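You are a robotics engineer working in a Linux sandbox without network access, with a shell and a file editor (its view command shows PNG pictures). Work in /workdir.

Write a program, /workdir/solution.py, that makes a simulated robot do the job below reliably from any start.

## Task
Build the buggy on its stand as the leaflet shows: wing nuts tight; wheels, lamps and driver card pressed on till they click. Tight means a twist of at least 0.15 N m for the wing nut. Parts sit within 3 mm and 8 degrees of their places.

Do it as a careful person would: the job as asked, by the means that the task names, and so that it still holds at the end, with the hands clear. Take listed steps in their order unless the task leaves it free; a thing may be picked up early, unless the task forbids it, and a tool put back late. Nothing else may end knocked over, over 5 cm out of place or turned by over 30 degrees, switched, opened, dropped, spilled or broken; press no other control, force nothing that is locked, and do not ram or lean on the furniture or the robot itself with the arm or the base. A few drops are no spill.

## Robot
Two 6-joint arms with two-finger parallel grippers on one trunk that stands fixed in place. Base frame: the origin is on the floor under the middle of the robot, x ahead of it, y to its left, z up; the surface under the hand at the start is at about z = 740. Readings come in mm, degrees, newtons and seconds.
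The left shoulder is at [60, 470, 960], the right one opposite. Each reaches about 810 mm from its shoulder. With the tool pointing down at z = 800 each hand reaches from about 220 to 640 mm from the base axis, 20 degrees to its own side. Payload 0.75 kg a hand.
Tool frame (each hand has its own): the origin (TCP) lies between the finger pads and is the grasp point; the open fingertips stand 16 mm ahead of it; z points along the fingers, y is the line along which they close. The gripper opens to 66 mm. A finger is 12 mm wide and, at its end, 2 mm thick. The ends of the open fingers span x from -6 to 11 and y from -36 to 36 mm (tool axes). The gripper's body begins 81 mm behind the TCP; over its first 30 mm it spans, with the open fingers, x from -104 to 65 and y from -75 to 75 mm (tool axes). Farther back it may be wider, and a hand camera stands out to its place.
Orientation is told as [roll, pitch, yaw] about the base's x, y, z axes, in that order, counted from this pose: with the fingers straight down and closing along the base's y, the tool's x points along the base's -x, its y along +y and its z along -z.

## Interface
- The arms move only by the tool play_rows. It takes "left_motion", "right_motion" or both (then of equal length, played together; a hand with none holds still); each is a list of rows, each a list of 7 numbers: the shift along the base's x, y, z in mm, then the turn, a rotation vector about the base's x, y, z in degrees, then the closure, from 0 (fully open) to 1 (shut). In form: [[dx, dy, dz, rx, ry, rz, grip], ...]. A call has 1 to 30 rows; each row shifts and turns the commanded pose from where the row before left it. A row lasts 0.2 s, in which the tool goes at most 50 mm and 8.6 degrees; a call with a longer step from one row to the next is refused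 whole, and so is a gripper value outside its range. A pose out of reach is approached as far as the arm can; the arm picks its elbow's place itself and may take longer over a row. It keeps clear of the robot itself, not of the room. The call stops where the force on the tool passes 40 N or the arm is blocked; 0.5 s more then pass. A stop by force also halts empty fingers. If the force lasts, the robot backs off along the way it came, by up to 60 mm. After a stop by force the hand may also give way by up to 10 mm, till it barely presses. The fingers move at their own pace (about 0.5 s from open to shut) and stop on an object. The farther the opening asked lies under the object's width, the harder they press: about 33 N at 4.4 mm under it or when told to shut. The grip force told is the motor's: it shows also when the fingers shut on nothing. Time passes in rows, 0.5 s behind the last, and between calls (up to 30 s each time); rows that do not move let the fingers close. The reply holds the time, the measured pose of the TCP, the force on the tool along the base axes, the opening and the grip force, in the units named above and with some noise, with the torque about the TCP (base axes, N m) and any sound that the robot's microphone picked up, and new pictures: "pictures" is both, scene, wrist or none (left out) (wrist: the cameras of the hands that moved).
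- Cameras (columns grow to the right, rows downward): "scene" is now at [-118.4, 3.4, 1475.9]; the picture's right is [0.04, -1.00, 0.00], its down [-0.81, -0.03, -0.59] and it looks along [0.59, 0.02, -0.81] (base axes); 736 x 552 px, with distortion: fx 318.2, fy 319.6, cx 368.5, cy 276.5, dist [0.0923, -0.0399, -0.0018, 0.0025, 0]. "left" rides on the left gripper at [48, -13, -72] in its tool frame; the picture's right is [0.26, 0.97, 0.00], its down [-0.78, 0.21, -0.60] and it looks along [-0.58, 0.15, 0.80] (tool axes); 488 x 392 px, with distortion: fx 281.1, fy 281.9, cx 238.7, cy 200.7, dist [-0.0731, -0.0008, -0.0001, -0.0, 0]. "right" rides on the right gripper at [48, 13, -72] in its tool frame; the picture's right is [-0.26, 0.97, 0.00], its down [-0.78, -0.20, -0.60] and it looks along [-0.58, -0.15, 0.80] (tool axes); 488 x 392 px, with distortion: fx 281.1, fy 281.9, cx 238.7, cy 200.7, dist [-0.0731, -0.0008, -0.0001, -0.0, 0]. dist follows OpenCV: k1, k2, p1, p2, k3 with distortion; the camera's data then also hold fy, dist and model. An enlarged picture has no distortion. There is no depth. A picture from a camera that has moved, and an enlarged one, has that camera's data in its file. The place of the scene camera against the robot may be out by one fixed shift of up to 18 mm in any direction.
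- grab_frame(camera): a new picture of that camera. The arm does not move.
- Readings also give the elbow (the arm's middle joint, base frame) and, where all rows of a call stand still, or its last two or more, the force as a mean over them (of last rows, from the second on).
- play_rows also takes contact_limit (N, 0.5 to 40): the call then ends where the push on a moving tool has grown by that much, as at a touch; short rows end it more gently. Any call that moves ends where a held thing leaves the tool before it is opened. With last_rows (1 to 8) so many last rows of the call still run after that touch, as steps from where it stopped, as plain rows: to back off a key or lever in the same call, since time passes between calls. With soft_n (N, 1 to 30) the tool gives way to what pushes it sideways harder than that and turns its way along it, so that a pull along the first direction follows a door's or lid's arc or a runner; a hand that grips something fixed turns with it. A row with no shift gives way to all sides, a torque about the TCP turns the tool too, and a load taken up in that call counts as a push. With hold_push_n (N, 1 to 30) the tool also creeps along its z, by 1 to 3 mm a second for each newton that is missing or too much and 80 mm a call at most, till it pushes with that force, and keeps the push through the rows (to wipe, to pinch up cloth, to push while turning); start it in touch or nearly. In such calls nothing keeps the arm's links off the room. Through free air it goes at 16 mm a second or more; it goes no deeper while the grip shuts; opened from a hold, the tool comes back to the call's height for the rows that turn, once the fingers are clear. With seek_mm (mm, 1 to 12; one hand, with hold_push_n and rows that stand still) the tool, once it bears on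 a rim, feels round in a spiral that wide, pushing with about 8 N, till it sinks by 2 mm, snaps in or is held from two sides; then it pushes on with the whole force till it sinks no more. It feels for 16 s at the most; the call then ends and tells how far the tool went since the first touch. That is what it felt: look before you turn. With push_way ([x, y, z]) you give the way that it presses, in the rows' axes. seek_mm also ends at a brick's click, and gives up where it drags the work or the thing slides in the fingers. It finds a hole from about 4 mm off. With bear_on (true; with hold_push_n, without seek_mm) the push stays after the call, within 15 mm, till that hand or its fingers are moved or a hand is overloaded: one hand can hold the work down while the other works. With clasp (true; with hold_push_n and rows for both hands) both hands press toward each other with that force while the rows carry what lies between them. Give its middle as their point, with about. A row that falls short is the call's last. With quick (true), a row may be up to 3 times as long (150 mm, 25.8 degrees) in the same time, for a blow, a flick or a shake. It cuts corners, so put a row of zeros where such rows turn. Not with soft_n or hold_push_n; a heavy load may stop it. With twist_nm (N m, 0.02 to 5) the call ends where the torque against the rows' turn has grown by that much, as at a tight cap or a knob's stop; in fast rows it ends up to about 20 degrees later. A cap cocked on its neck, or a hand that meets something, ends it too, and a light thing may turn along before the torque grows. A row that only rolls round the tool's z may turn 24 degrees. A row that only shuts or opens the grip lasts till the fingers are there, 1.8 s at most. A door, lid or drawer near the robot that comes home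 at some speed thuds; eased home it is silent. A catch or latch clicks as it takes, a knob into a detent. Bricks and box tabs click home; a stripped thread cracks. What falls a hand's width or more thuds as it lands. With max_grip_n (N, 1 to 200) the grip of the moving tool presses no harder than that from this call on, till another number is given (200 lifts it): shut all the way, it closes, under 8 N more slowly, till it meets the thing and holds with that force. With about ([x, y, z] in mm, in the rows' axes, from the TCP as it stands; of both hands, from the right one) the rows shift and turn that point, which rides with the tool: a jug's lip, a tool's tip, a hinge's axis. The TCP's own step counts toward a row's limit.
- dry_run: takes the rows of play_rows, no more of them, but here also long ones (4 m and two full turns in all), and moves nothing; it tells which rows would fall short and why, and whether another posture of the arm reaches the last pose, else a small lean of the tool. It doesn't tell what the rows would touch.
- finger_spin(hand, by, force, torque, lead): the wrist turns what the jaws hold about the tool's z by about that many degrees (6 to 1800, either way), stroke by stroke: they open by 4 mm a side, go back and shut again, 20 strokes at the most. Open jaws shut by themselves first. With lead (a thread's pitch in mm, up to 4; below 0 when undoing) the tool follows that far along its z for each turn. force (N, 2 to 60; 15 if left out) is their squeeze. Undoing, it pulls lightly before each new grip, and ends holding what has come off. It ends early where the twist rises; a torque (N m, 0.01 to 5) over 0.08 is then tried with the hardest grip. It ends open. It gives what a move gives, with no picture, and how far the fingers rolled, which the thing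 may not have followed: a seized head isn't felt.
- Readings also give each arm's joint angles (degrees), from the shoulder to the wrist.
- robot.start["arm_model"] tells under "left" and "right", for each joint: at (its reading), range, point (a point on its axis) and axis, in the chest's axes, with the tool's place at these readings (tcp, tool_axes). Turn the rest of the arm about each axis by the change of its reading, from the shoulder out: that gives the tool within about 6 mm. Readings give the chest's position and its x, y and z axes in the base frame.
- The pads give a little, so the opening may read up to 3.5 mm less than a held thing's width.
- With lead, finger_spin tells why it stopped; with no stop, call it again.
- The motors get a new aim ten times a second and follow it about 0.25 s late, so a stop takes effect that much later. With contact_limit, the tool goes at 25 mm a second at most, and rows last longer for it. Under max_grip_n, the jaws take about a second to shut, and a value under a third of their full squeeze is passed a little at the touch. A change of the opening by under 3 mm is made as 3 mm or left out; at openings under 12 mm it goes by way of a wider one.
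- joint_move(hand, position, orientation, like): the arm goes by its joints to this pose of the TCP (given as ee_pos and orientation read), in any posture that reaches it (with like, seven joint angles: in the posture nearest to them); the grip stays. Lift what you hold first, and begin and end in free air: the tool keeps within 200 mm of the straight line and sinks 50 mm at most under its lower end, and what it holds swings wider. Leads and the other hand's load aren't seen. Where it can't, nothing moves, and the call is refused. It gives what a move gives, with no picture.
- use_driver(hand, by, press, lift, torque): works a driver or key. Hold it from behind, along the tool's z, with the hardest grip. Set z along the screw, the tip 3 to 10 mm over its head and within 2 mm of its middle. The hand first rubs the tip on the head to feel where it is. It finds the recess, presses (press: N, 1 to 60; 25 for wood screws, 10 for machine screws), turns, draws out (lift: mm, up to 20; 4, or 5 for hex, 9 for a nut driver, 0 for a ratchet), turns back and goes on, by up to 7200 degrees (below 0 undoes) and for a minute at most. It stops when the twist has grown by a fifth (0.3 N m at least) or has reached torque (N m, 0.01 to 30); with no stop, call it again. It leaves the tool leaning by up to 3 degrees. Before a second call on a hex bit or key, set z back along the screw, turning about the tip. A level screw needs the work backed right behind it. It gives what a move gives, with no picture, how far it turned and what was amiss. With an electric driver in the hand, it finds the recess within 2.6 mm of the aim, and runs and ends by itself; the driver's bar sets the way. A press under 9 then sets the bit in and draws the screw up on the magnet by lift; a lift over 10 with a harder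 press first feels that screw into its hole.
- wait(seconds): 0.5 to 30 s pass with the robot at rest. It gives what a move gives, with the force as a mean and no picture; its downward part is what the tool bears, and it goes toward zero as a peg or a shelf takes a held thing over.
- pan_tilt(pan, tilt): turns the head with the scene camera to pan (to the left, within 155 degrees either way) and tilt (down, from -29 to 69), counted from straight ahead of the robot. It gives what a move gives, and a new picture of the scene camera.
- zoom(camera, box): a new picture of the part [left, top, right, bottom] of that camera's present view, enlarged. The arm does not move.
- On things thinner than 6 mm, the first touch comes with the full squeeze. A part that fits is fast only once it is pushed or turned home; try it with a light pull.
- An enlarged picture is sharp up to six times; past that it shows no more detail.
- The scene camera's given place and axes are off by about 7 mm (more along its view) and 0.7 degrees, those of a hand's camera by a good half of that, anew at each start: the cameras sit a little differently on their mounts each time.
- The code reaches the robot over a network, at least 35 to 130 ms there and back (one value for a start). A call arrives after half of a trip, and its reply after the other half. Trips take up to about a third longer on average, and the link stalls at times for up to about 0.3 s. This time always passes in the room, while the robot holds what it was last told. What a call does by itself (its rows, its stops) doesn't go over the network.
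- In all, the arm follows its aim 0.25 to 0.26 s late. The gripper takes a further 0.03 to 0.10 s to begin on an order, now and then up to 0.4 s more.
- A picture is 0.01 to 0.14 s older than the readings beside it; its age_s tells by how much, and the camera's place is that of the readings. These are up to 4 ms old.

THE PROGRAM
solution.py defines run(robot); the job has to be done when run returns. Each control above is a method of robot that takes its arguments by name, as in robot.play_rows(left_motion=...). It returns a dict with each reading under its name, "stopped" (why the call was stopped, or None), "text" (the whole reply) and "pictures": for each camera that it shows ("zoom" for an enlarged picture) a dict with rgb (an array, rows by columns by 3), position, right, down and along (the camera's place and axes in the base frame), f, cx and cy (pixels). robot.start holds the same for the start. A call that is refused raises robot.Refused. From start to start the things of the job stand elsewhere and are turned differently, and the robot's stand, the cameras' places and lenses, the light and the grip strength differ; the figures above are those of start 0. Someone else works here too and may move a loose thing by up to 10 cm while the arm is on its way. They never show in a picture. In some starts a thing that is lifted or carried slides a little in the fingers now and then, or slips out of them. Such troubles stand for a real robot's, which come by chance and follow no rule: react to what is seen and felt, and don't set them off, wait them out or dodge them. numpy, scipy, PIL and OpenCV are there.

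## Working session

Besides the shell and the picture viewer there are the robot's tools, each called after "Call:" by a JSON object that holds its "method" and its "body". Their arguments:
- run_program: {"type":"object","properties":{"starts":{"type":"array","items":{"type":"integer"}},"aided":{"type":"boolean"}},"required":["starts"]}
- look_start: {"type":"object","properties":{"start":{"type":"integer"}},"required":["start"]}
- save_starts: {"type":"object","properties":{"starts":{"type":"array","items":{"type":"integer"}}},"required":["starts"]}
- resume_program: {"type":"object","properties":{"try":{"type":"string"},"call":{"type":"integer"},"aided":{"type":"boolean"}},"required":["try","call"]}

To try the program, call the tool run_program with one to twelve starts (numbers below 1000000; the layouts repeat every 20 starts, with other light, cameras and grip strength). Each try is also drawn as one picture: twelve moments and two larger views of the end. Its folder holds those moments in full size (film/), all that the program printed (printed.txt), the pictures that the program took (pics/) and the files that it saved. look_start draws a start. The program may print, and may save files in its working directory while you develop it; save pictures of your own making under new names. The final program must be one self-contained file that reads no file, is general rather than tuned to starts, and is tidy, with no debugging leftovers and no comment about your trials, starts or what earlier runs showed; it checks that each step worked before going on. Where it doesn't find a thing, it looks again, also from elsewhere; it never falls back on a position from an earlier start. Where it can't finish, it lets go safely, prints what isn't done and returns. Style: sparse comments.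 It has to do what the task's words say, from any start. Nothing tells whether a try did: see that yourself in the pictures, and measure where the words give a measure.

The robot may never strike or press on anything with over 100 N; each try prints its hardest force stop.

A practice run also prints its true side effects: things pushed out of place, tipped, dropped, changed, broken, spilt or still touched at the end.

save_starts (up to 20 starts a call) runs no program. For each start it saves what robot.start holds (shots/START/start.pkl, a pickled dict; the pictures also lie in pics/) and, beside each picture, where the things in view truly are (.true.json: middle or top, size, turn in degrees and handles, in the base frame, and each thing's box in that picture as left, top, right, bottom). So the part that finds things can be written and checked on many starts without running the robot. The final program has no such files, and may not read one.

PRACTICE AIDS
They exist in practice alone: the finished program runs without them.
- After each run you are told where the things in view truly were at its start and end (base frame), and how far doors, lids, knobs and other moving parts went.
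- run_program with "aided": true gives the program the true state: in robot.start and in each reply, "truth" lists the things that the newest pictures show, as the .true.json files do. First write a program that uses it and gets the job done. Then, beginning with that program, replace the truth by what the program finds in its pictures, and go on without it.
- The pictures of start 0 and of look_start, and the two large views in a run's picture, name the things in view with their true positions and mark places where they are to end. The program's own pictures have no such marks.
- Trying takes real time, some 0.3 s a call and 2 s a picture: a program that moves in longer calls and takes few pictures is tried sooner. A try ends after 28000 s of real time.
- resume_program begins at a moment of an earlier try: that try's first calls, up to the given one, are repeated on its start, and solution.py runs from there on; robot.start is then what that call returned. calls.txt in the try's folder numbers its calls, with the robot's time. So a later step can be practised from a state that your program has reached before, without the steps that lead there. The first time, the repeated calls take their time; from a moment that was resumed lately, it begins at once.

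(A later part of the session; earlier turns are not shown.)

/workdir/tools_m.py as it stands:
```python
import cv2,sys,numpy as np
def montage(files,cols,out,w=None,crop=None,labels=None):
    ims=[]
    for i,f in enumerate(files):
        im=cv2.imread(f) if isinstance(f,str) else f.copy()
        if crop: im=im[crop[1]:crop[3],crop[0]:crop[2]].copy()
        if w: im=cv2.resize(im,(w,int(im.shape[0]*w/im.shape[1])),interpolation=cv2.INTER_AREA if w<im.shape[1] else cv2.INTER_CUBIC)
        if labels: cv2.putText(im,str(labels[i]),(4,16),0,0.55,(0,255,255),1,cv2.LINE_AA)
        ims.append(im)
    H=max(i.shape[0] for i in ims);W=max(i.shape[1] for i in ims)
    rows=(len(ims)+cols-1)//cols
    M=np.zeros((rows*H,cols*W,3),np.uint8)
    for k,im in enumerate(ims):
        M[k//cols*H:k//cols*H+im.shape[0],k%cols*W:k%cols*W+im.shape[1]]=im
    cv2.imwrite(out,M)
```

```bash
cd /workdir && wc -l src/*.py lib.py && cat src/10_math.py src/20_solids.py
```

```text
   77 src/10_math.py
  107 src/20_solids.py
  197 src/30_vision.py
  174 src/40_models.py
  119 src/45_hand.py
  252 src/50_find.py
  185 src/60_plan.py
   27 lib.py
 1138 total
import math

import cv2
import numpy as np
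from scipy.optimize import linprog
from scipy.spatial.transform import Rotation

X, Y, Z = np.eye(3)
RAD = math.pi / 180
DOWN = np.diag([-1.0, 1.0, -1.0])


def vec(*a):
    return np.array(a, float)


def norm(v):
    return float(np.linalg.norm(v))


def unit(v):
    return v / max(norm(v), 1e-12)


def rot(v):
    return cv2.Rodrigues(np.asarray(v, float) * RAD)[0]


def rotvec(R):
    v = vec(R[2, 1] - R[1, 2], R[0, 2] - R[2, 0], R[1, 0] - R[0, 1])
    a = math.atan2(norm(v), R[0, 0] + R[1, 1] + R[2, 2] - 1)
    return unit(v) * a / RAD if a < 3 else Rotation.from_matrix(R).as_rotvec(degrees=True)


def angle(a, b):
    return math.degrees(math.acos(min(1.0, max(-1.0, float(unit(a) @ unit(b))))))


def pose(p=(0, 0, 0), R=None):
    T = np.eye(4)
    T[:3, 3] = p
    if R is not None:
        T[:3, :3] = R
    return T


def inv(T):
    return pose(-T[:3, :3].T @ T[:3, 3], T[:3, :3].T)


def apply(T, P):
    return np.asarray(P, float) @ T[:3, :3].T + T[:3, 3]


def shifted(T, d):
    return pose(T[:3, 3] + d, T[:3, :3])


def motion(d, about):
    """Rigid motion by shift d[:3] and turn d[3:] about a point."""
    R = rot(d[3:])
    return pose(about + d[:3] - R @ about, R)


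def between(A, B, about=None):
    """The shift and turn that take pose A to pose B."""
    about = A[:3, 3] if about is None else about
    M = B @ inv(A)
    return np.r_[apply(M, about) - about, rotvec(M[:3, :3])]


def spread(shift, turn, R=np.eye(3)):
    """Square root of a pose covariance, from deviations along the axes of R."""
    L = np.zeros((6, 6))
    L[:3, :3] = R * (np.ones(3) * shift)
    L[3:, 3:] = R * (np.ones(3) * turn)
    return L
# ---------------------------------------------------------------- solids

class Solid:
    """A convex solid lofted through rings of points."""

    def __init__(self, rings, colour, curved=False, trust=1.0):
        V = np.array(rings, float)
        K, N = V.shape[:2]
        self.points, self.colour, self.trust = V.reshape(-1, 3), vec(*colour), trust
        self.centre = (self.points.min(0) + self.points.max(0)) / 2
        self.radius = np.linalg.norm(self.points - self.centre, axis=1).max()
        W = np.roll(V, -1, 1)
        n = np.cross(W[1:] - V[:-1], V[1:] - W[:-1]).reshape(-1, 3)
        on = np.r_[V[:-1].reshape(-1, 3), V[0, :1], V[-1, :1]]
        n = np.r_[n, [np.cross(V[k], W[k]).sum(0) for k in (0, -1)]]
        n /= np.linalg.norm(n, axis=1)[:, None]
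        n *= np.sign(((on - self.points.mean(0)) * n).sum(1))[:, None]
        self.n, self.d = n, (n * on).sum(1)
        side = np.arange((K - 1) * N).reshape(K - 1, N)
        caps = np.full((1, N), (K - 1) * N)
        self.a = np.r_[V.reshape(-1, 3), V[:-1].reshape(-1, 3)]
        self.b = np.r_[W.reshape(-1, 3), V[1:].reshape(-1, 3)]
        self.n1 = n[np.r_[np.r_[caps, side].ravel(), side.ravel()]]
        self.n2 = n[np.r_[np.r_[side, caps + 1].ravel(), np.roll(side, 1, 1).ravel()]]
        self.smooth = np.full(len(self.a), curved)
        self.smooth[:N] = self.smooth[(K - 1) * N:K * N] = False


AXES = {'x': [2, 0, 1], 'y': [0, 2, 1], 'z': [0, 1, 2]}


def prism(outline, lo, hi, colour, axis='z', **kw):
    return Solid([np.c_[outline, np.full(len(outline), h)][:, AXES[axis]] for h in (lo, hi)], colour, **kw)


def box(x0, x1, y0, y1, z0, z1, colour, **kw):
    return prism([(x0, y0), (x1, y0), (x1, y1), (x0, y1)], z0, z1, colour, **kw)


def lathe(at, profile, colour, axis='z', sides=20, **kw):
    t = np.arange(sides) * 2 * math.pi / sides
    grow = 2 / (1 + math.cos(math.pi / sides))
    rings = [np.c_[at[0] + grow * r * np.cos(t), at[1] + grow * r * np.sin(t), np.full(sides, h)] for r, h in profile]
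    return Solid([ring[:, AXES[axis]] for ring in rings], colour, curved=True, **kw)


def rod(at, r, lo, hi, colour, axis='z', **kw):
    return lathe(at, [(r, lo), (r, hi)], colour, axis, **kw)


class Shape:
    """Convex solids, and lines drawn on level ground, in one frame."""

    def __init__(self, solids, lines=()):
        self.solids = solids
        self.centres = np.array([s.centre for s in solids])
        self.radii = np.array([s.radius for s in solids])
        self.points = np.concatenate([s.points for s in solids])
        self.los, self.his = [np.array([f(s.points, 0) for s in solids]) for f in (np.min, np.max)]
        self.lo, self.hi = self.los.min(0), self.his.max(0)
        self.centre = (self.lo + self.hi) / 2
        self.radius = np.linalg.norm(self.points - self.centre, axis=1).max()
        cols = [np.concatenate([getattr(s, k) for s in solids]) for k in ('a', 'b', 'n1', 'n2', 'smooth')]
        cols.append(np.concatenate([np.full(len(s.a), s.trust) for s in solids]))
        cols.append(np.zeros(len(cols[0]), bool))
        if len(lines):
            L, m = np.array(lines, float), len(lines)
            up = np.tile(Z, (m, 1))
            more = [L[:, 0], L[:, 1], up, up, np.zeros(m, bool), np.ones(m), np.ones(m, bool)]
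            cols = [np.concatenate(c) for c in zip(cols, more)]
        a, b = cols[:2]
        cuts = np.ceil(np.linalg.norm(b - a, axis=1) / 16 + 1e-9).astype(int) * (cols[5] > 0)
        i = np.repeat(np.arange(len(a)), cuts)
        k = np.arange(len(i)) - np.repeat(np.cumsum(cuts) - cuts, cuts)
        step = (b - a)[i] / cuts[i, None]
        self.source, self.span = i, np.c_[k, k + 1] / cuts[i, None]
        self.a, self.b = a[i] + step * k[:, None], a[i] + step * (k[:, None] + 1)
        self.n1, self.n2, self.smooth, self.trust, self.line = [c[i] for c in cols[2:]]


def cast(things, origin, rays, shade=0.34):
    """Distance, shaded colour and index of the first thing that each unit ray meets."""
    dist = np.full(len(rays), np.inf)
    colour = np.full((len(rays), 3), 128.0)
    who = np.full(len(rays), -1)
    for k, (shape, T) in enumerate(things):
        R = T[:3, :3]
        o, D = (origin - T[:3, 3]) @ R, rays @ R
        c = shape.centre - o
        near = np.nonzero(c @ c - np.maximum(D @ c, 0) ** 2 < shape.radius ** 2)[0]
        if not len(near):
            continue
        C = shape.centres - o
        close = (C * C).sum(1) - np.maximum(D[near] @ C.T, 0) ** 2 < shape.radii ** 2
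        for j in np.nonzero(close.any(0))[0]:
            s, i = shape.solids[j], near[close[:, j]]
            slope = D[i] @ s.n.T
            slope[slope == 0] = 1e-12
            t = (s.d - s.n @ o) / slope
            entry = np.where(slope < 0, t, -np.inf)
            face = entry.argmax(1)
            t_in = entry[np.arange(len(i)), face]
            hit = (t_in < np.where(slope > 0, t, np.inf).min(1)) & (t_in > 0) & (t_in < dist[i])
            i = i[hit]
            dist[i], who[i] = t_in[hit], k
            colour[i] = s.colour * (1 - shade + shade * np.maximum(s.n[face[hit]] @ R[2], 0))[:, None]
    return dist, colour, who
```

```bash
cd /workdir && cat src/30_vision.py src/40_models.py
```

```text
# ---------------------------------------------------------------- vision

# Brightness counts for less than hue, so that shadows make weak edges.
TONE = np.array([[0.29, 0.29, 0.29], [0.71, 0.0, -0.71], [-0.41, 0.82, -0.41]])
BLACK = 14.0


def camera_pose(pic):
    u, _, vt = np.linalg.svd(np.array([pic['right'], pic['down'], pic['along']], float).T)
    return pose(pic['position'], u @ vt)


class View:
    """A picture without distortion, and the pose T of its camera."""

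    def __init__(self, pic, T=None):
        rgb = np.ascontiguousarray(pic['rgb'])
        self.h, self.w = rgb.shape[:2]
        self.f, self.c = float(pic['f']), vec(pic['cx'], pic['cy'])
        self.valid = np.ones((self.h, self.w), np.uint8)
        if pic.get('dist') is not None:
            K = np.array([[self.f, 0, self.c[0]], [0, pic.get('fy', self.f), self.c[1]], [0, 0, 1]])
            new = np.array([[self.f, 0, self.c[0]], [0, self.f, self.c[1]], [0, 0, 1]])
            maps = cv2.initUndistortRectifyMap(K, vec(*pic['dist']), None, new, (self.w, self.h), cv2.CV_32FC1)
            rgb = cv2.remap(rgb, *maps, cv2.INTER_CUBIC, borderMode=cv2.BORDER_REPLICATE)
            self.valid = cv2.remap(self.valid, *maps, cv2.INTER_NEAREST)
        self.rgb = rgb
        self.smooth = cv2.GaussianBlur(rgb.astype(np.float32), (0, 0), 0.8)
        self.T = camera_pose(pic) if T is None else T

    def project(self, P):
        Q = (np.asarray(P, float) - self.T[:3, 3]) @ self.T[:3, :3]
        return Q[..., :2] * self.f / np.maximum(Q[..., 2:], 1e-3) + self.c, Q[..., 2]

    def rays(self, uv):
        D = np.c_[(np.atleast_2d(uv) - self.c) / self.f, np.ones(len(np.atleast_2d(uv)))]
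        return D / np.linalg.norm(D, axis=1)[:, None] @ self.T[:3, :3].T

    def on_level(self, uv, z):
        D = self.rays(uv)
        return self.T[:3, 3] + D * ((z - self.T[2, 3]) / D[:, 2])[:, None]

    def inside(self, uv, margin=0):
        return ((uv >= margin) & (uv <= vec(self.w, self.h) - 1 - margin)).all(-1)

    def sample(self, uv):
        uv = np.asarray(uv, np.float32)
        return cv2.remap(self.smooth, uv[..., 0], uv[..., 1], cv2.INTER_LINEAR, borderMode=cv2.BORDER_REPLICATE)


class Edges:
    """Visible edge points of the movers in a view, and how well each fits at every sideways offset."""

    def __init__(self, view, movers, others, reach, count):
        self.view, self.n = view, 0
        eye = view.T[:3, 3]
        rows = []
        for k, (s, T) in enumerate(movers):
            to = apply(inv(T), eye) - s.a
            f1, f2 = (to * s.n1).sum(1) > 0, (to * s.n2).sum(1) > 0
            i = np.nonzero(np.where(s.smooth, f1 != f2, f1 | f2))[0]
            rows.append(np.c_[apply(T, s.a[i]), apply(T, s.b[i]), s.trust[i], s.line[i], np.full(len(i), k), i])
        E = np.concatenate(rows)
        (ua, za), (ub, zb) = view.project(E[:, :3]), view.project(E[:, 3:6])
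        keep = (za > 15) & (zb > 15) & (view.inside(ua) | view.inside(ub) | view.inside((ua + ub) / 2))
        E, along = E[keep], (ub - ua)[keep]
        length = np.linalg.norm(along, axis=1)
        share = length * np.where(E[:, 7], 0.5, 1.0)
        if share.sum() < 30:
            return
        ends = np.cumsum(share)
        gap = max(2.5, ends[-1] / (2 * count))
        at = np.arange(gap / 2, ends[-1], gap)
        i = np.searchsorted(ends, at)
        part = 1 - (ends[i] - at) / share[i]
        E, tangent = E[i], along[i] / length[i, None]
        P = E[:, :3] + (E[:, 3:6] - E[:, :3]) * part[:, None]
        uv, depth = view.project(P)
        normal = tangent[:, ::-1] * (1, -1)
        line = E[:, 7] > 0
        off = np.where(line, 3.0, 1.3)[:, None] * normal
        dist, colour, who = cast(movers + others, eye, view.rays(np.r_[uv, uv - off, uv + off]))
        n = len(P)
        tone = np.log(colour + BLACK) @ TONE.T
        expect = tone[2 * n:] - tone[n:2 * n]
        strength = np.linalg.norm(expect, axis=1)
        own = (who[n:2 * n] == E[:, 8]) | (who[2 * n:] == E[:, 8])
        keep = view.inside(uv, 3) & own & (dist[:n] > np.linalg.norm(P - eye, axis=1) - 0.4)
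        keep &= np.where(line, (strength < 0.05) & (depth < 2.2 * view.f), strength > 0.1)
        keep[keep] = view.valid[uv[keep, 1].astype(int), uv[keep, 0].astype(int)] > 0
        self.n = int(keep.sum())
        if not self.n:
            return
        self.P, self.uv, self.normal, self.line = P[keep], uv[keep], normal[keep], line[keep]
        self.owner, self.edge, self.part = E[keep, 8].astype(int), E[keep, 9].astype(int), part[keep]
        self.reach = reach
        self.weight = E[keep, 6] * np.where(self.line, 0.8, np.minimum(1, strength[keep] / 0.55) ** 2)
        self.rate(tangent[keep], expect[keep], strength[keep], depth[keep])

    def rate(self, tangent, expect, strength, depth):
        steps = np.arange(-self.reach - 4, self.reach + 5)
        grid = self.uv[:, None] + steps[:, None] * self.normal[:, None]
        rgb = sum(self.view.sample(grid + t * tangent[:, None]) for t in (-1.5, 0, 1.5)) / 3 + BLACK
        way = expect / np.maximum(strength, 1e-6)[:, None]
        log = np.log(rgb)
        jump = (log[:, 6:-2] - log[:, 2:-6]) @ TONE.T
        good = np.einsum('nsc,nc->ns', jump, way)
        size = np.linalg.norm(jump, axis=2) + 1e-6
        score = np.minimum(1, np.maximum(good, 0) / np.clip(0.45 * strength, 0.1, 0.5)[:, None]) * (good / size) ** 2
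        mix = (way @ TONE)[:, None] / (rgb[:, 6:-2] + rgb[:, 2:-6])
        d = rgb[:, 2:] - rgb[:, :-2]
        left, mid, right = [(d[:, 2 + j:d.shape[1] - 4 + j] * mix).sum(2) for j in range(3)]
        if self.line.any():
            grey = log[self.line] @ vec(0.45, 0.4, 0.15)
            m = grey.shape[1]
            wide = (self.view.f / depth[self.line] > 3)[:, None]
            rise = np.where(wide, grey[:, 4:-4] - np.maximum(grey[:, :-8], grey[:, 8:]),
                            grey[:, 4:-4] - np.maximum(grey[:, 2:-6], grey[:, 6:-2]))
            score[self.line] = np.clip((rise - 0.008) / 0.04, 0, 1)
            left[self.line], mid[self.line], right[self.line] = [grey[:, 3 + j:m - 5 + j] for j in range(3)]
        peak = (mid >= left) & (mid > right) & self.view.inside(grid[:, 4:-4], 1)
        self.score = np.where(peak, score, 0).astype(np.float32)
        self.offset = steps[4:-4] + np.clip(0.5 * (right - left) / np.maximum(2 * mid - left - right, 1e-9), -0.5, 0.5)

    def slopes(self):
        """Sideways picture motion of each point, in pixels for a shift along the world's axes."""
        v = self.view
        Q = (self.P - v.T[:3, 3]) @ v.T[:3, :3]
        return np.c_[self.normal, -(self.normal * Q[:, :2]).sum(1) / Q[:, 2]] * (v.f / Q[:, 2:]) @ v.T[:3, :3].T

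    def jacobian(self, about):
        g = self.slopes()
        return np.c_[g, np.cross(self.P - about, g) * RAD]


def search(score, weight, J, start, rng):
    """The best of many guesses z (in prior deviations) for edges that move by J (z - start)."""
    reach = score.shape[1] // 2
    rows = np.arange(len(J))[:, None] * (2 * reach + 3)
    scale = np.sqrt((J ** 2).sum(1) @ weight / weight.sum())
    best, size = np.zeros((1, 6)), np.eye(6)
    _, sv, vt = np.linalg.svd(J * np.sqrt(weight / weight.sum())[:, None], full_matrices=False)
    for blur, guesses in ((max(scale / 4, 1.5), 1500), (max(scale / 8, 1.2), 900), (max(scale / 16, 1.0), 900), (1.0, 600)):
        k = np.exp(-0.5 * (np.arange(-reach, reach + 1)[:, None] - np.arange(-reach, reach + 1)) ** 2 / blur ** 2)
        soft = np.minimum(score @ k.astype(np.float32), 1)
        soft = np.pad((soft - soft.mean(1, keepdims=True)) * weight[:, None].astype(np.float32), ((0, 0), (1, 1))).ravel()
        for _ in range(2):
            z = np.r_[best, best[rng.integers(len(best), size=guesses)] + rng.normal(size=(guesses, 6)) @ size]
            at = np.clip(np.rint(J @ (z - start).T), -reach - 1, reach + 1).astype(int) + reach + 1
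            value = soft[rows + at].sum(0) / weight.sum() - 0.004 * (z ** 2).sum(1)
            best = z[np.argsort(-value)[:12]]
            size = np.minimum(0.7, 0.8 * blur / np.maximum(sv, 1e-9))[:, None] * vt
    return best[0]


class Fit:
    def __init__(self, M, quality=0.0, points=0, cov=None):
        self.M, self.quality, self.points, self.cov = M, quality, points, cov


def track(views, movers, others, about, prior, count=500, wide=True):
    """The motion M of the movers that best lays their edges on the views; prior is a covariance root."""
    rng = np.random.default_rng(0)
    z, fit = np.zeros(6), Fit(np.eye(4), cov=prior @ prior.T)
    for stage in range(0 if wide else 1, 3):
        d = prior @ z
        M = motion(d, about)
        moved = [(s, M @ T) for s, T in movers]
        reach = 6
        if stage == 0:
            eye = views[0].T[:3, 3]
            far = max(40.0, min(norm(apply(T, s.centre) - eye) for s, T in movers))
            arm = min(max(norm(apply(T, s.centre) - about) + s.radius for s, T in movers), far)
            sway = np.abs(prior[:3]).max() + np.abs(prior[3:]).max() * RAD * arm
            reach = int(np.clip(3 * sway * max(v.f for v in views) / far, 8, 90))
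        found = [e for e in (Edges(v, moved, others, reach, count) for v in views) if e.n]
        if sum(e.n for e in found) < 12:
            return fit
        J = np.concatenate([e.jacobian(about + d[:3]) for e in found]) @ prior
        score, offset, weight = [np.concatenate([getattr(e, k) for e in found]) for k in ('score', 'offset', 'weight')]
        start = z.copy()
        if stage == 0:
            z = search(score, weight, J, start, rng)
        rows = np.arange(len(J))
        for width in ((3.0, 2.0, 1.5), (2.5, 1.5, 1.0, 1.0), (1.2, 0.9, 0.8))[stage]:
            miss = offset - (J @ (z - start))[:, None]
            pull = score * np.exp(-0.5 * (miss / width) ** 2)
            pick = pull.argmax(1)
            w = pull[rows, pick] * weight
            # Errors of neighbouring points are alike, so many points count as few.
            w = w * min(1.0, 60 / max(w.sum(), 1e-6)) / 0.6 ** 2
            H = J.T @ (J * w[:, None]) + np.eye(6)
            z = z + np.linalg.solve(H, J.T @ (w * miss[rows, pick]) - z)
        met = (score * np.exp(-0.5 * (miss / 1.5) ** 2)).max(1)
        fit = Fit(motion(prior @ z, about), float(met @ weight / weight.sum()), float(weight.sum()),
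                  prior @ np.linalg.inv(H) @ prior.T)
    return fit
# ---------------------------------------------------------------- the kit
# Lengths are in mm. The world frame is the board's: origin on the middle of the mat, x away from the robot.

BLUE, TAN, DARK, TYRE, RED = (65, 100, 150), (190, 170, 120), (58, 58, 64), (48, 46, 46), (130, 36, 42)
YELLOW, STEEL, WHITE, TEAL = (218, 172, 38), (125, 128, 133), (210, 208, 202), (64, 136, 141)
GREEN, AMBER, GREY, HOLE = (55, 120, 75), (215, 118, 30), (92, 92, 98), (18, 20, 24)
GOLD, PINK, TABLE, GRIPPER = (225, 185, 70), (130, 100, 112), (122, 122, 124), (40, 40, 43)
MAT, TABLE_Z, MAT_HEIGHT = vec(170, 420), -9.0, 749.0
MAST_HOLDER = vec(116.2, -341, 0)
BOTH = (1, -1)


def walls(x, y, hx, hy, wx, wy, h, colour):
    return [box(x - hx, x + hx, y - hy, y - hy + wy, 0, h, colour), box(x - hx, x + hx, y + hy - wy, y + hy, 0, h, colour),
            box(x - hx, x - hx + wx, y - hy + wy, y + hy - wy, 0, h, colour),
            box(x + hx - wx, x + hx, y - hy + wy, y + hy - wy, 0, h, colour)]


def block(x, y, hx, hy, z0, z1, colour, **kw):
    return box(x - hx, x + hx, y - hy, y + hy, z0, z1, colour, **kw)


def rounded(x0, x1, hy, z0, z1, c, colour):
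    def ring(i, z):
        a, b, y, k = x0 + i, x1 - i, hy - i, c - 0.586 * i
        return [(a + k, -y, z), (b - k, -y, z), (b, k - y, z), (b, y - k, z), (b - k, y, z), (a + k, y, z), (a, y - k, z),
                (a, k - y, z)]
    solid = Solid([ring(c, z0), ring(0, z0 + c), ring(0, z1 - c), ring(c, z1)], colour)
    solid.smooth[:] = True
    return solid


def make_board():
    solids = [block(0, 0, *MAT, -0.3, 0, BLUE), block(0, 0, *MAT, TABLE_Z, -0.3, TAN, trust=0.1),
              box(-220, 500, -700, 680, -40, TABLE_Z, TABLE, trust=0), rod(MAST_HOLDER, 10, 0, 15.7, TAN)]
    for s in BOTH:
        solids += [block(20.3 + s * 109.2, 0, 3.6, 20, 0, 20, TAN), block(20.3, s * 49.3, 20, 2.9, 0, 20, TAN),
                   block(35.6 + s * 3.5, -351.2, 2, 17, 0, 7.7, TAN), block(18.3, 341.3 + s * 25.1, 48.3, 3, 0, 8, TAN)]
        solids += [block(x + s * 16, y, 1.7, 11, 0, 5, TAN, trust=0.2) for x in (-102, -12) for y in (134.2, -134.2)]
    return Shape(solids, [[(x, -400, 0), (x, 400, 0)] for x in range(-160, 161, 20)] +
                 [[(-160, y, 0), (160, y, 0)] for y in range(-400, 401, 20)])


def make_chassis():
    solids = [block(0, 0, 105.2, 46, -4, 0, TAN), rod((91.9, 0), 8, 0, 15, DARK), rod((91.9, 0), 4.4, 15, 15.02, HOLE)]
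    solids += walls(-18.15, 0, 4.8, 18.8, 3.3, 2, 7.7, (250, 248, 240)) + walls(15.1, 0, 11.85, 16.3, 2.5, 2.5, 9.85, DARK)
    for a in BOTH:
        solids += [block(a * 55.5, 0, 5.8, 17.9, 0, 21.5, DARK), rod((a * 55.5, 0), 2.5, 21.5, 39, STEEL, sides=12, trust=0.5),
                   rod((-94.7, a * 30), 2.45, 0, 18.5, (110, 110, 110), sides=12, trust=0.5)]
        for b in BOTH:
            solids += walls(a * 41.85, b * 33.2, 34.95, 12.65, 2.6, 2.6, 5.6, DARK)
            solids.append(rod((a * 55.5, b * 13.55), 2, 21.5, 28, STEEL, sides=12, trust=0.2))
    return Shape(solids)


BOARD, CHASSIS = make_board(), make_chassis()
ON_STAND = pose((20.3, 0, 21))


def turns(axis, step, span=360):
    return [rot(axis * a) for a in np.arange(0, span, step)]


class Kind:
    """A type of part.

    rests: the ways it lies on a flat, of which the first `steady` are fit to set it down in.
    pinches: (point, closing axis, width, how far the fingertips pass the point).
    twins: turns that leave it the same.
    """

    def __init__(self, name, solids, rests, steady, pinches, twins=(np.eye(3),), about=(0, 0, 0), axis=None):
        self.name, self.shape, self.steady, self.pinches, self.axis = name, Shape(solids), steady, pinches, axis
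        self.twins = np.array([pose(about - R @ about, R) for R in twins])
        self.rests = [pose(-(R @ solids[0].centre) * (1, 1, 0) - Z * (self.shape.points @ R[2]).min(), R) for R in rests]

    def turn(self, A, B):
        """The least angle between two poses of such a part."""
        trace = np.einsum('ij,nji->n', A[:3, :3].T @ B[:3, :3], self.twins[:, :3, :3]).max()
        return math.degrees(math.acos(np.clip((trace - 1) / 2, -1, 1)))


def make_motor():
    t = np.linspace(-1, 1, 5) * math.asin(0.77)
    can = [(10 * s * math.sin(a), 10 * s * math.cos(a)) for s in BOTH for a in t]
    solids = [rounded(-10.9, 26, 9.35, -11.2, 11.2, 1.2, YELLOW), box(42.7, 46.1, -8.3, 8.3, -10.2, 10.2, WHITE, trust=0.4),
              prism(can, 26, 45, (138, 152, 162), 'x', curved=True, trust=0.4),
              prism(can, 45, 50.2, (150, 154, 156), 'x', curved=True, trust=0.4),
              rod((0, 0), 4.5, 50.2, 52.4, (150, 154, 156), 'x', sides=12, trust=0.3),
              rod((0, 0), 4.2, 9.35, 14.5, (180, 135, 20), 'y', sides=16),
              lathe((0, 0), [(2.7, 14.5), (2.7, 22), (2, 23.2)], (195, 190, 190), 'y', sides=12)]
    pinches = [((x, 0, z), Y, 18.7, 0) for x in (13, 20) for z in (-2, 2)] + [((34, 0, 0), Y, 15.4, 1), ((18, 0, 0), Z, 22.4, 2)]
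    return Kind('motor', solids, [np.eye(3), rot(X * 180), rot(X * 90), rot(Y * -90), rot(X * -55), rot(X * -125)], 3, pinches)


def make_plank(name, hx, hy, hz, holes, colour):
    solids = [block(0, 0, hx, hy, -hz, hz, colour)] + [rod((0, y), r, -hz - 0.02, hz + 0.02, HOLE, sides=16) for y, r in holes]
    pinches = [((0, y, 0), X, 2 * hx, 1.5) for y in (0, 8, -8, 20, -20, 32, -32)] + [((0, 0, 0), Z, 2 * hz, 1.5)]
    return Kind(name, solids, [np.eye(3), rot(Y * 90)], 2, pinches, [np.eye(3), rot(X * 180), rot(Y * 180), rot(Z * 180)])


def make_nut():
    wing = [(5, 1.2), (7, 1.2), (14, 7.2), (14, 15), (10.2, 16), (4.2, 7.2)]
    solids = [rod((0, 0), 5.8, 0, 7.2, STEEL, sides=16, trust=0.6)]
    solids += [prism([(s * x, z) for x, z in wing], -1.2, 1.2, STEEL, 'y') for s in BOTH]
    rests = [np.eye(3), rot(X * 90), rot(X * 113), rot(Y * 130.6)]
    return Kind('wing nut', solids, rests, 1, [((0, 0, 10), X, 28, 1.5), ((0, 0, 4.5), Y, 11.2, 0.5)], turns(Z, 180))


def make_wheel():
    solids = [rod((0, 0), 6.8, -8.9, 8.8, RED, 'y', sides=16), rod((0, 0), 22.4, 5.5, 8.9, RED, 'y', sides=32),
              rod((0, 0), 3.2, -8.92, -8.8, (60, 18, 20), 'y', sides=12, trust=0.5)]
    for k in range(12):
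        t = (k + np.linspace(0, 1, 4)) * 30 * RAD
        arc = np.c_[np.cos(t), np.sin(t)]
        solids.append(prism(np.r_[arc * 26.05, arc[[3, 0]] * 22.3], -7.8, 7.8, TYRE, 'y', curved=True))
    return Kind('wheel', solids, [rot(X * -90), np.eye(3), rot(X * 87)], 1, [((0, 0, 0), X, 52, 4)], turns(Y, 15), axis=Y)


def make_lamp():
    solids = [rod((0, 0), 7, 0, 8.9, (198, 196, 192)),
              lathe((0, 0), [(6.9, 8.9), (6.8, 12), (5.3, 15), (3.1, 17), (1, 17.8)], AMBER, sides=16)]
    return Kind('lamp', solids, [np.eye(3), rot(Y * 90)], 1, [((0, 0, 7.5), Y, 14, 1.5)], turns(Z, 15), axis=Z)


def make_card():
    solids = [block(0, 0, 0.8, 15.1, 0, 42.2, GREEN), block(0, 0, 6, 9.2, 22.5, 40.5, (66, 66, 72))]
    solids += [block(0, (k - 2.5) * 4.7, 0.83, 1.4, 1, 9.3, GOLD, trust=0.5) for k in range(6)]
    pinches = [((0, 0, 31.5), X, 12, 1.5), ((0, 0, 31.5), Y, 30.2, 1), ((0, 0, 22), Y, 30.2, 1)]
    return Kind('driver card', solids, [rot(Y * 90), rot(Y * 103), rot(X * 90)], 1, pinches, turns(Z, 180))


def make_battery():
    solids = [rounded(-8.7, 8.7, 13.1, 0, 44.8, 0.6, (32, 40, 54)), block(0, 0, 8.73, 12.5, 30.4, 44, (40, 130, 85)),
              block(0, 0, 8.1, 13.13, 30.4, 44, (40, 130, 85), trust=0.3)]
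    solids += [rod((0, s * 6.5), 3.4, 44.8, 48, (100, 100, 105), sides=12, trust=0.3) for s in BOTH]
    pinches = [((0, 0, z), axis, width, 1) for z in (24, 36) for axis, width in ((X, 17.4), (Y, 26.2))]
    return Kind('battery', solids, [np.eye(3), rot(Y * 90), rot(X * 90)], 3, pinches, turns(Z, 180))


def make_mast():
    solids = [rod((0, 0), 4, 0, 104.5, (135, 122, 92), sides=16), rod((0, 0), 4.05, 82, 102, PINK, sides=16, trust=0.4),
              box(4, 30, -0.5, 0.5, 82, 102, PINK)]
    pinches = [((0, 0, z), R @ X, 8, 3) for z in (36, 66) for R in turns(Z, 15, 180)]
    return Kind('flag mast', solids, [rot(X * 90), rot(X * -90), np.eye(3)], 2, pinches)


MOTOR, NUT, WHEEL, LAMP = make_motor(), make_nut(), make_wheel(), make_lamp()
CARD, BATTERY, MAST = make_card(), make_battery(), make_mast()
BAR = make_plank('clamp bar', 8, 42, 3, [(0, 3), (13.55, 2.65), (-13.55, 2.65)], TEAL)
BUMPER = make_plank('bumper', 9, 46, 6, [(30, 3.15), (-30, 3.15)], GREY)


class Seat:
    """Where a part belongs on the chassis: it enters along `way` and goes in by `travel`."""

    def __init__(self, name, kind, at, travel, R=None, way=-Z, click=False):
        self.name, self.kind, self.T, self.travel, self.way, self.click = name, kind, pose(at, R), travel, way, click
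        self.part = None


def make_seats():
    """The seats in the leaflet's order."""
    ends, sides = {1: 'rear', -1: 'front'}, {1: 'left', -1: 'right'}
    corners = [(a, b, f'{ends[a]} {sides[b]}') for a in BOTH for b in BOTH]
    seats = [Seat(f'{name} motor', MOTOR, (a * 62.6, b * 33.2, 11.2), 5.6, np.diag([-a, b, -a * b])) for a, b, name in corners]
    seats += [Seat(f'{ends[a]} clamp bar', BAR, (a * 55.5, 0, 25.4), 16.6) for a in BOTH]
    seats += [Seat(f'{ends[a]} wing nut', NUT, (a * 55.5, 0, 28.4), 10.6) for a in BOTH]
    seats += [Seat(f'{name} wheel', WHEEL, (a * 62.6, b * 56.8, 11.2), 8.5, np.diag([b, b, 1]), -b * Y, True)
              for a, b, name in corners]
    seats.append(Seat('bumper', BUMPER, (-94.7, 0, 6), 18.5))
    seats += [Seat(f'{sides[b]} lamp', LAMP, (-94.7, b * 30, 12), 6.5, click=True) for b in BOTH]
    return seats + [Seat('driver card', CARD, (-18.15, 0, 0), 7.7, click=True), Seat('battery', BATTERY, (15.1, 0, 0), 9.85),
                    Seat('flag mast', MAST, (91.9, 0, 0), 15)]
```

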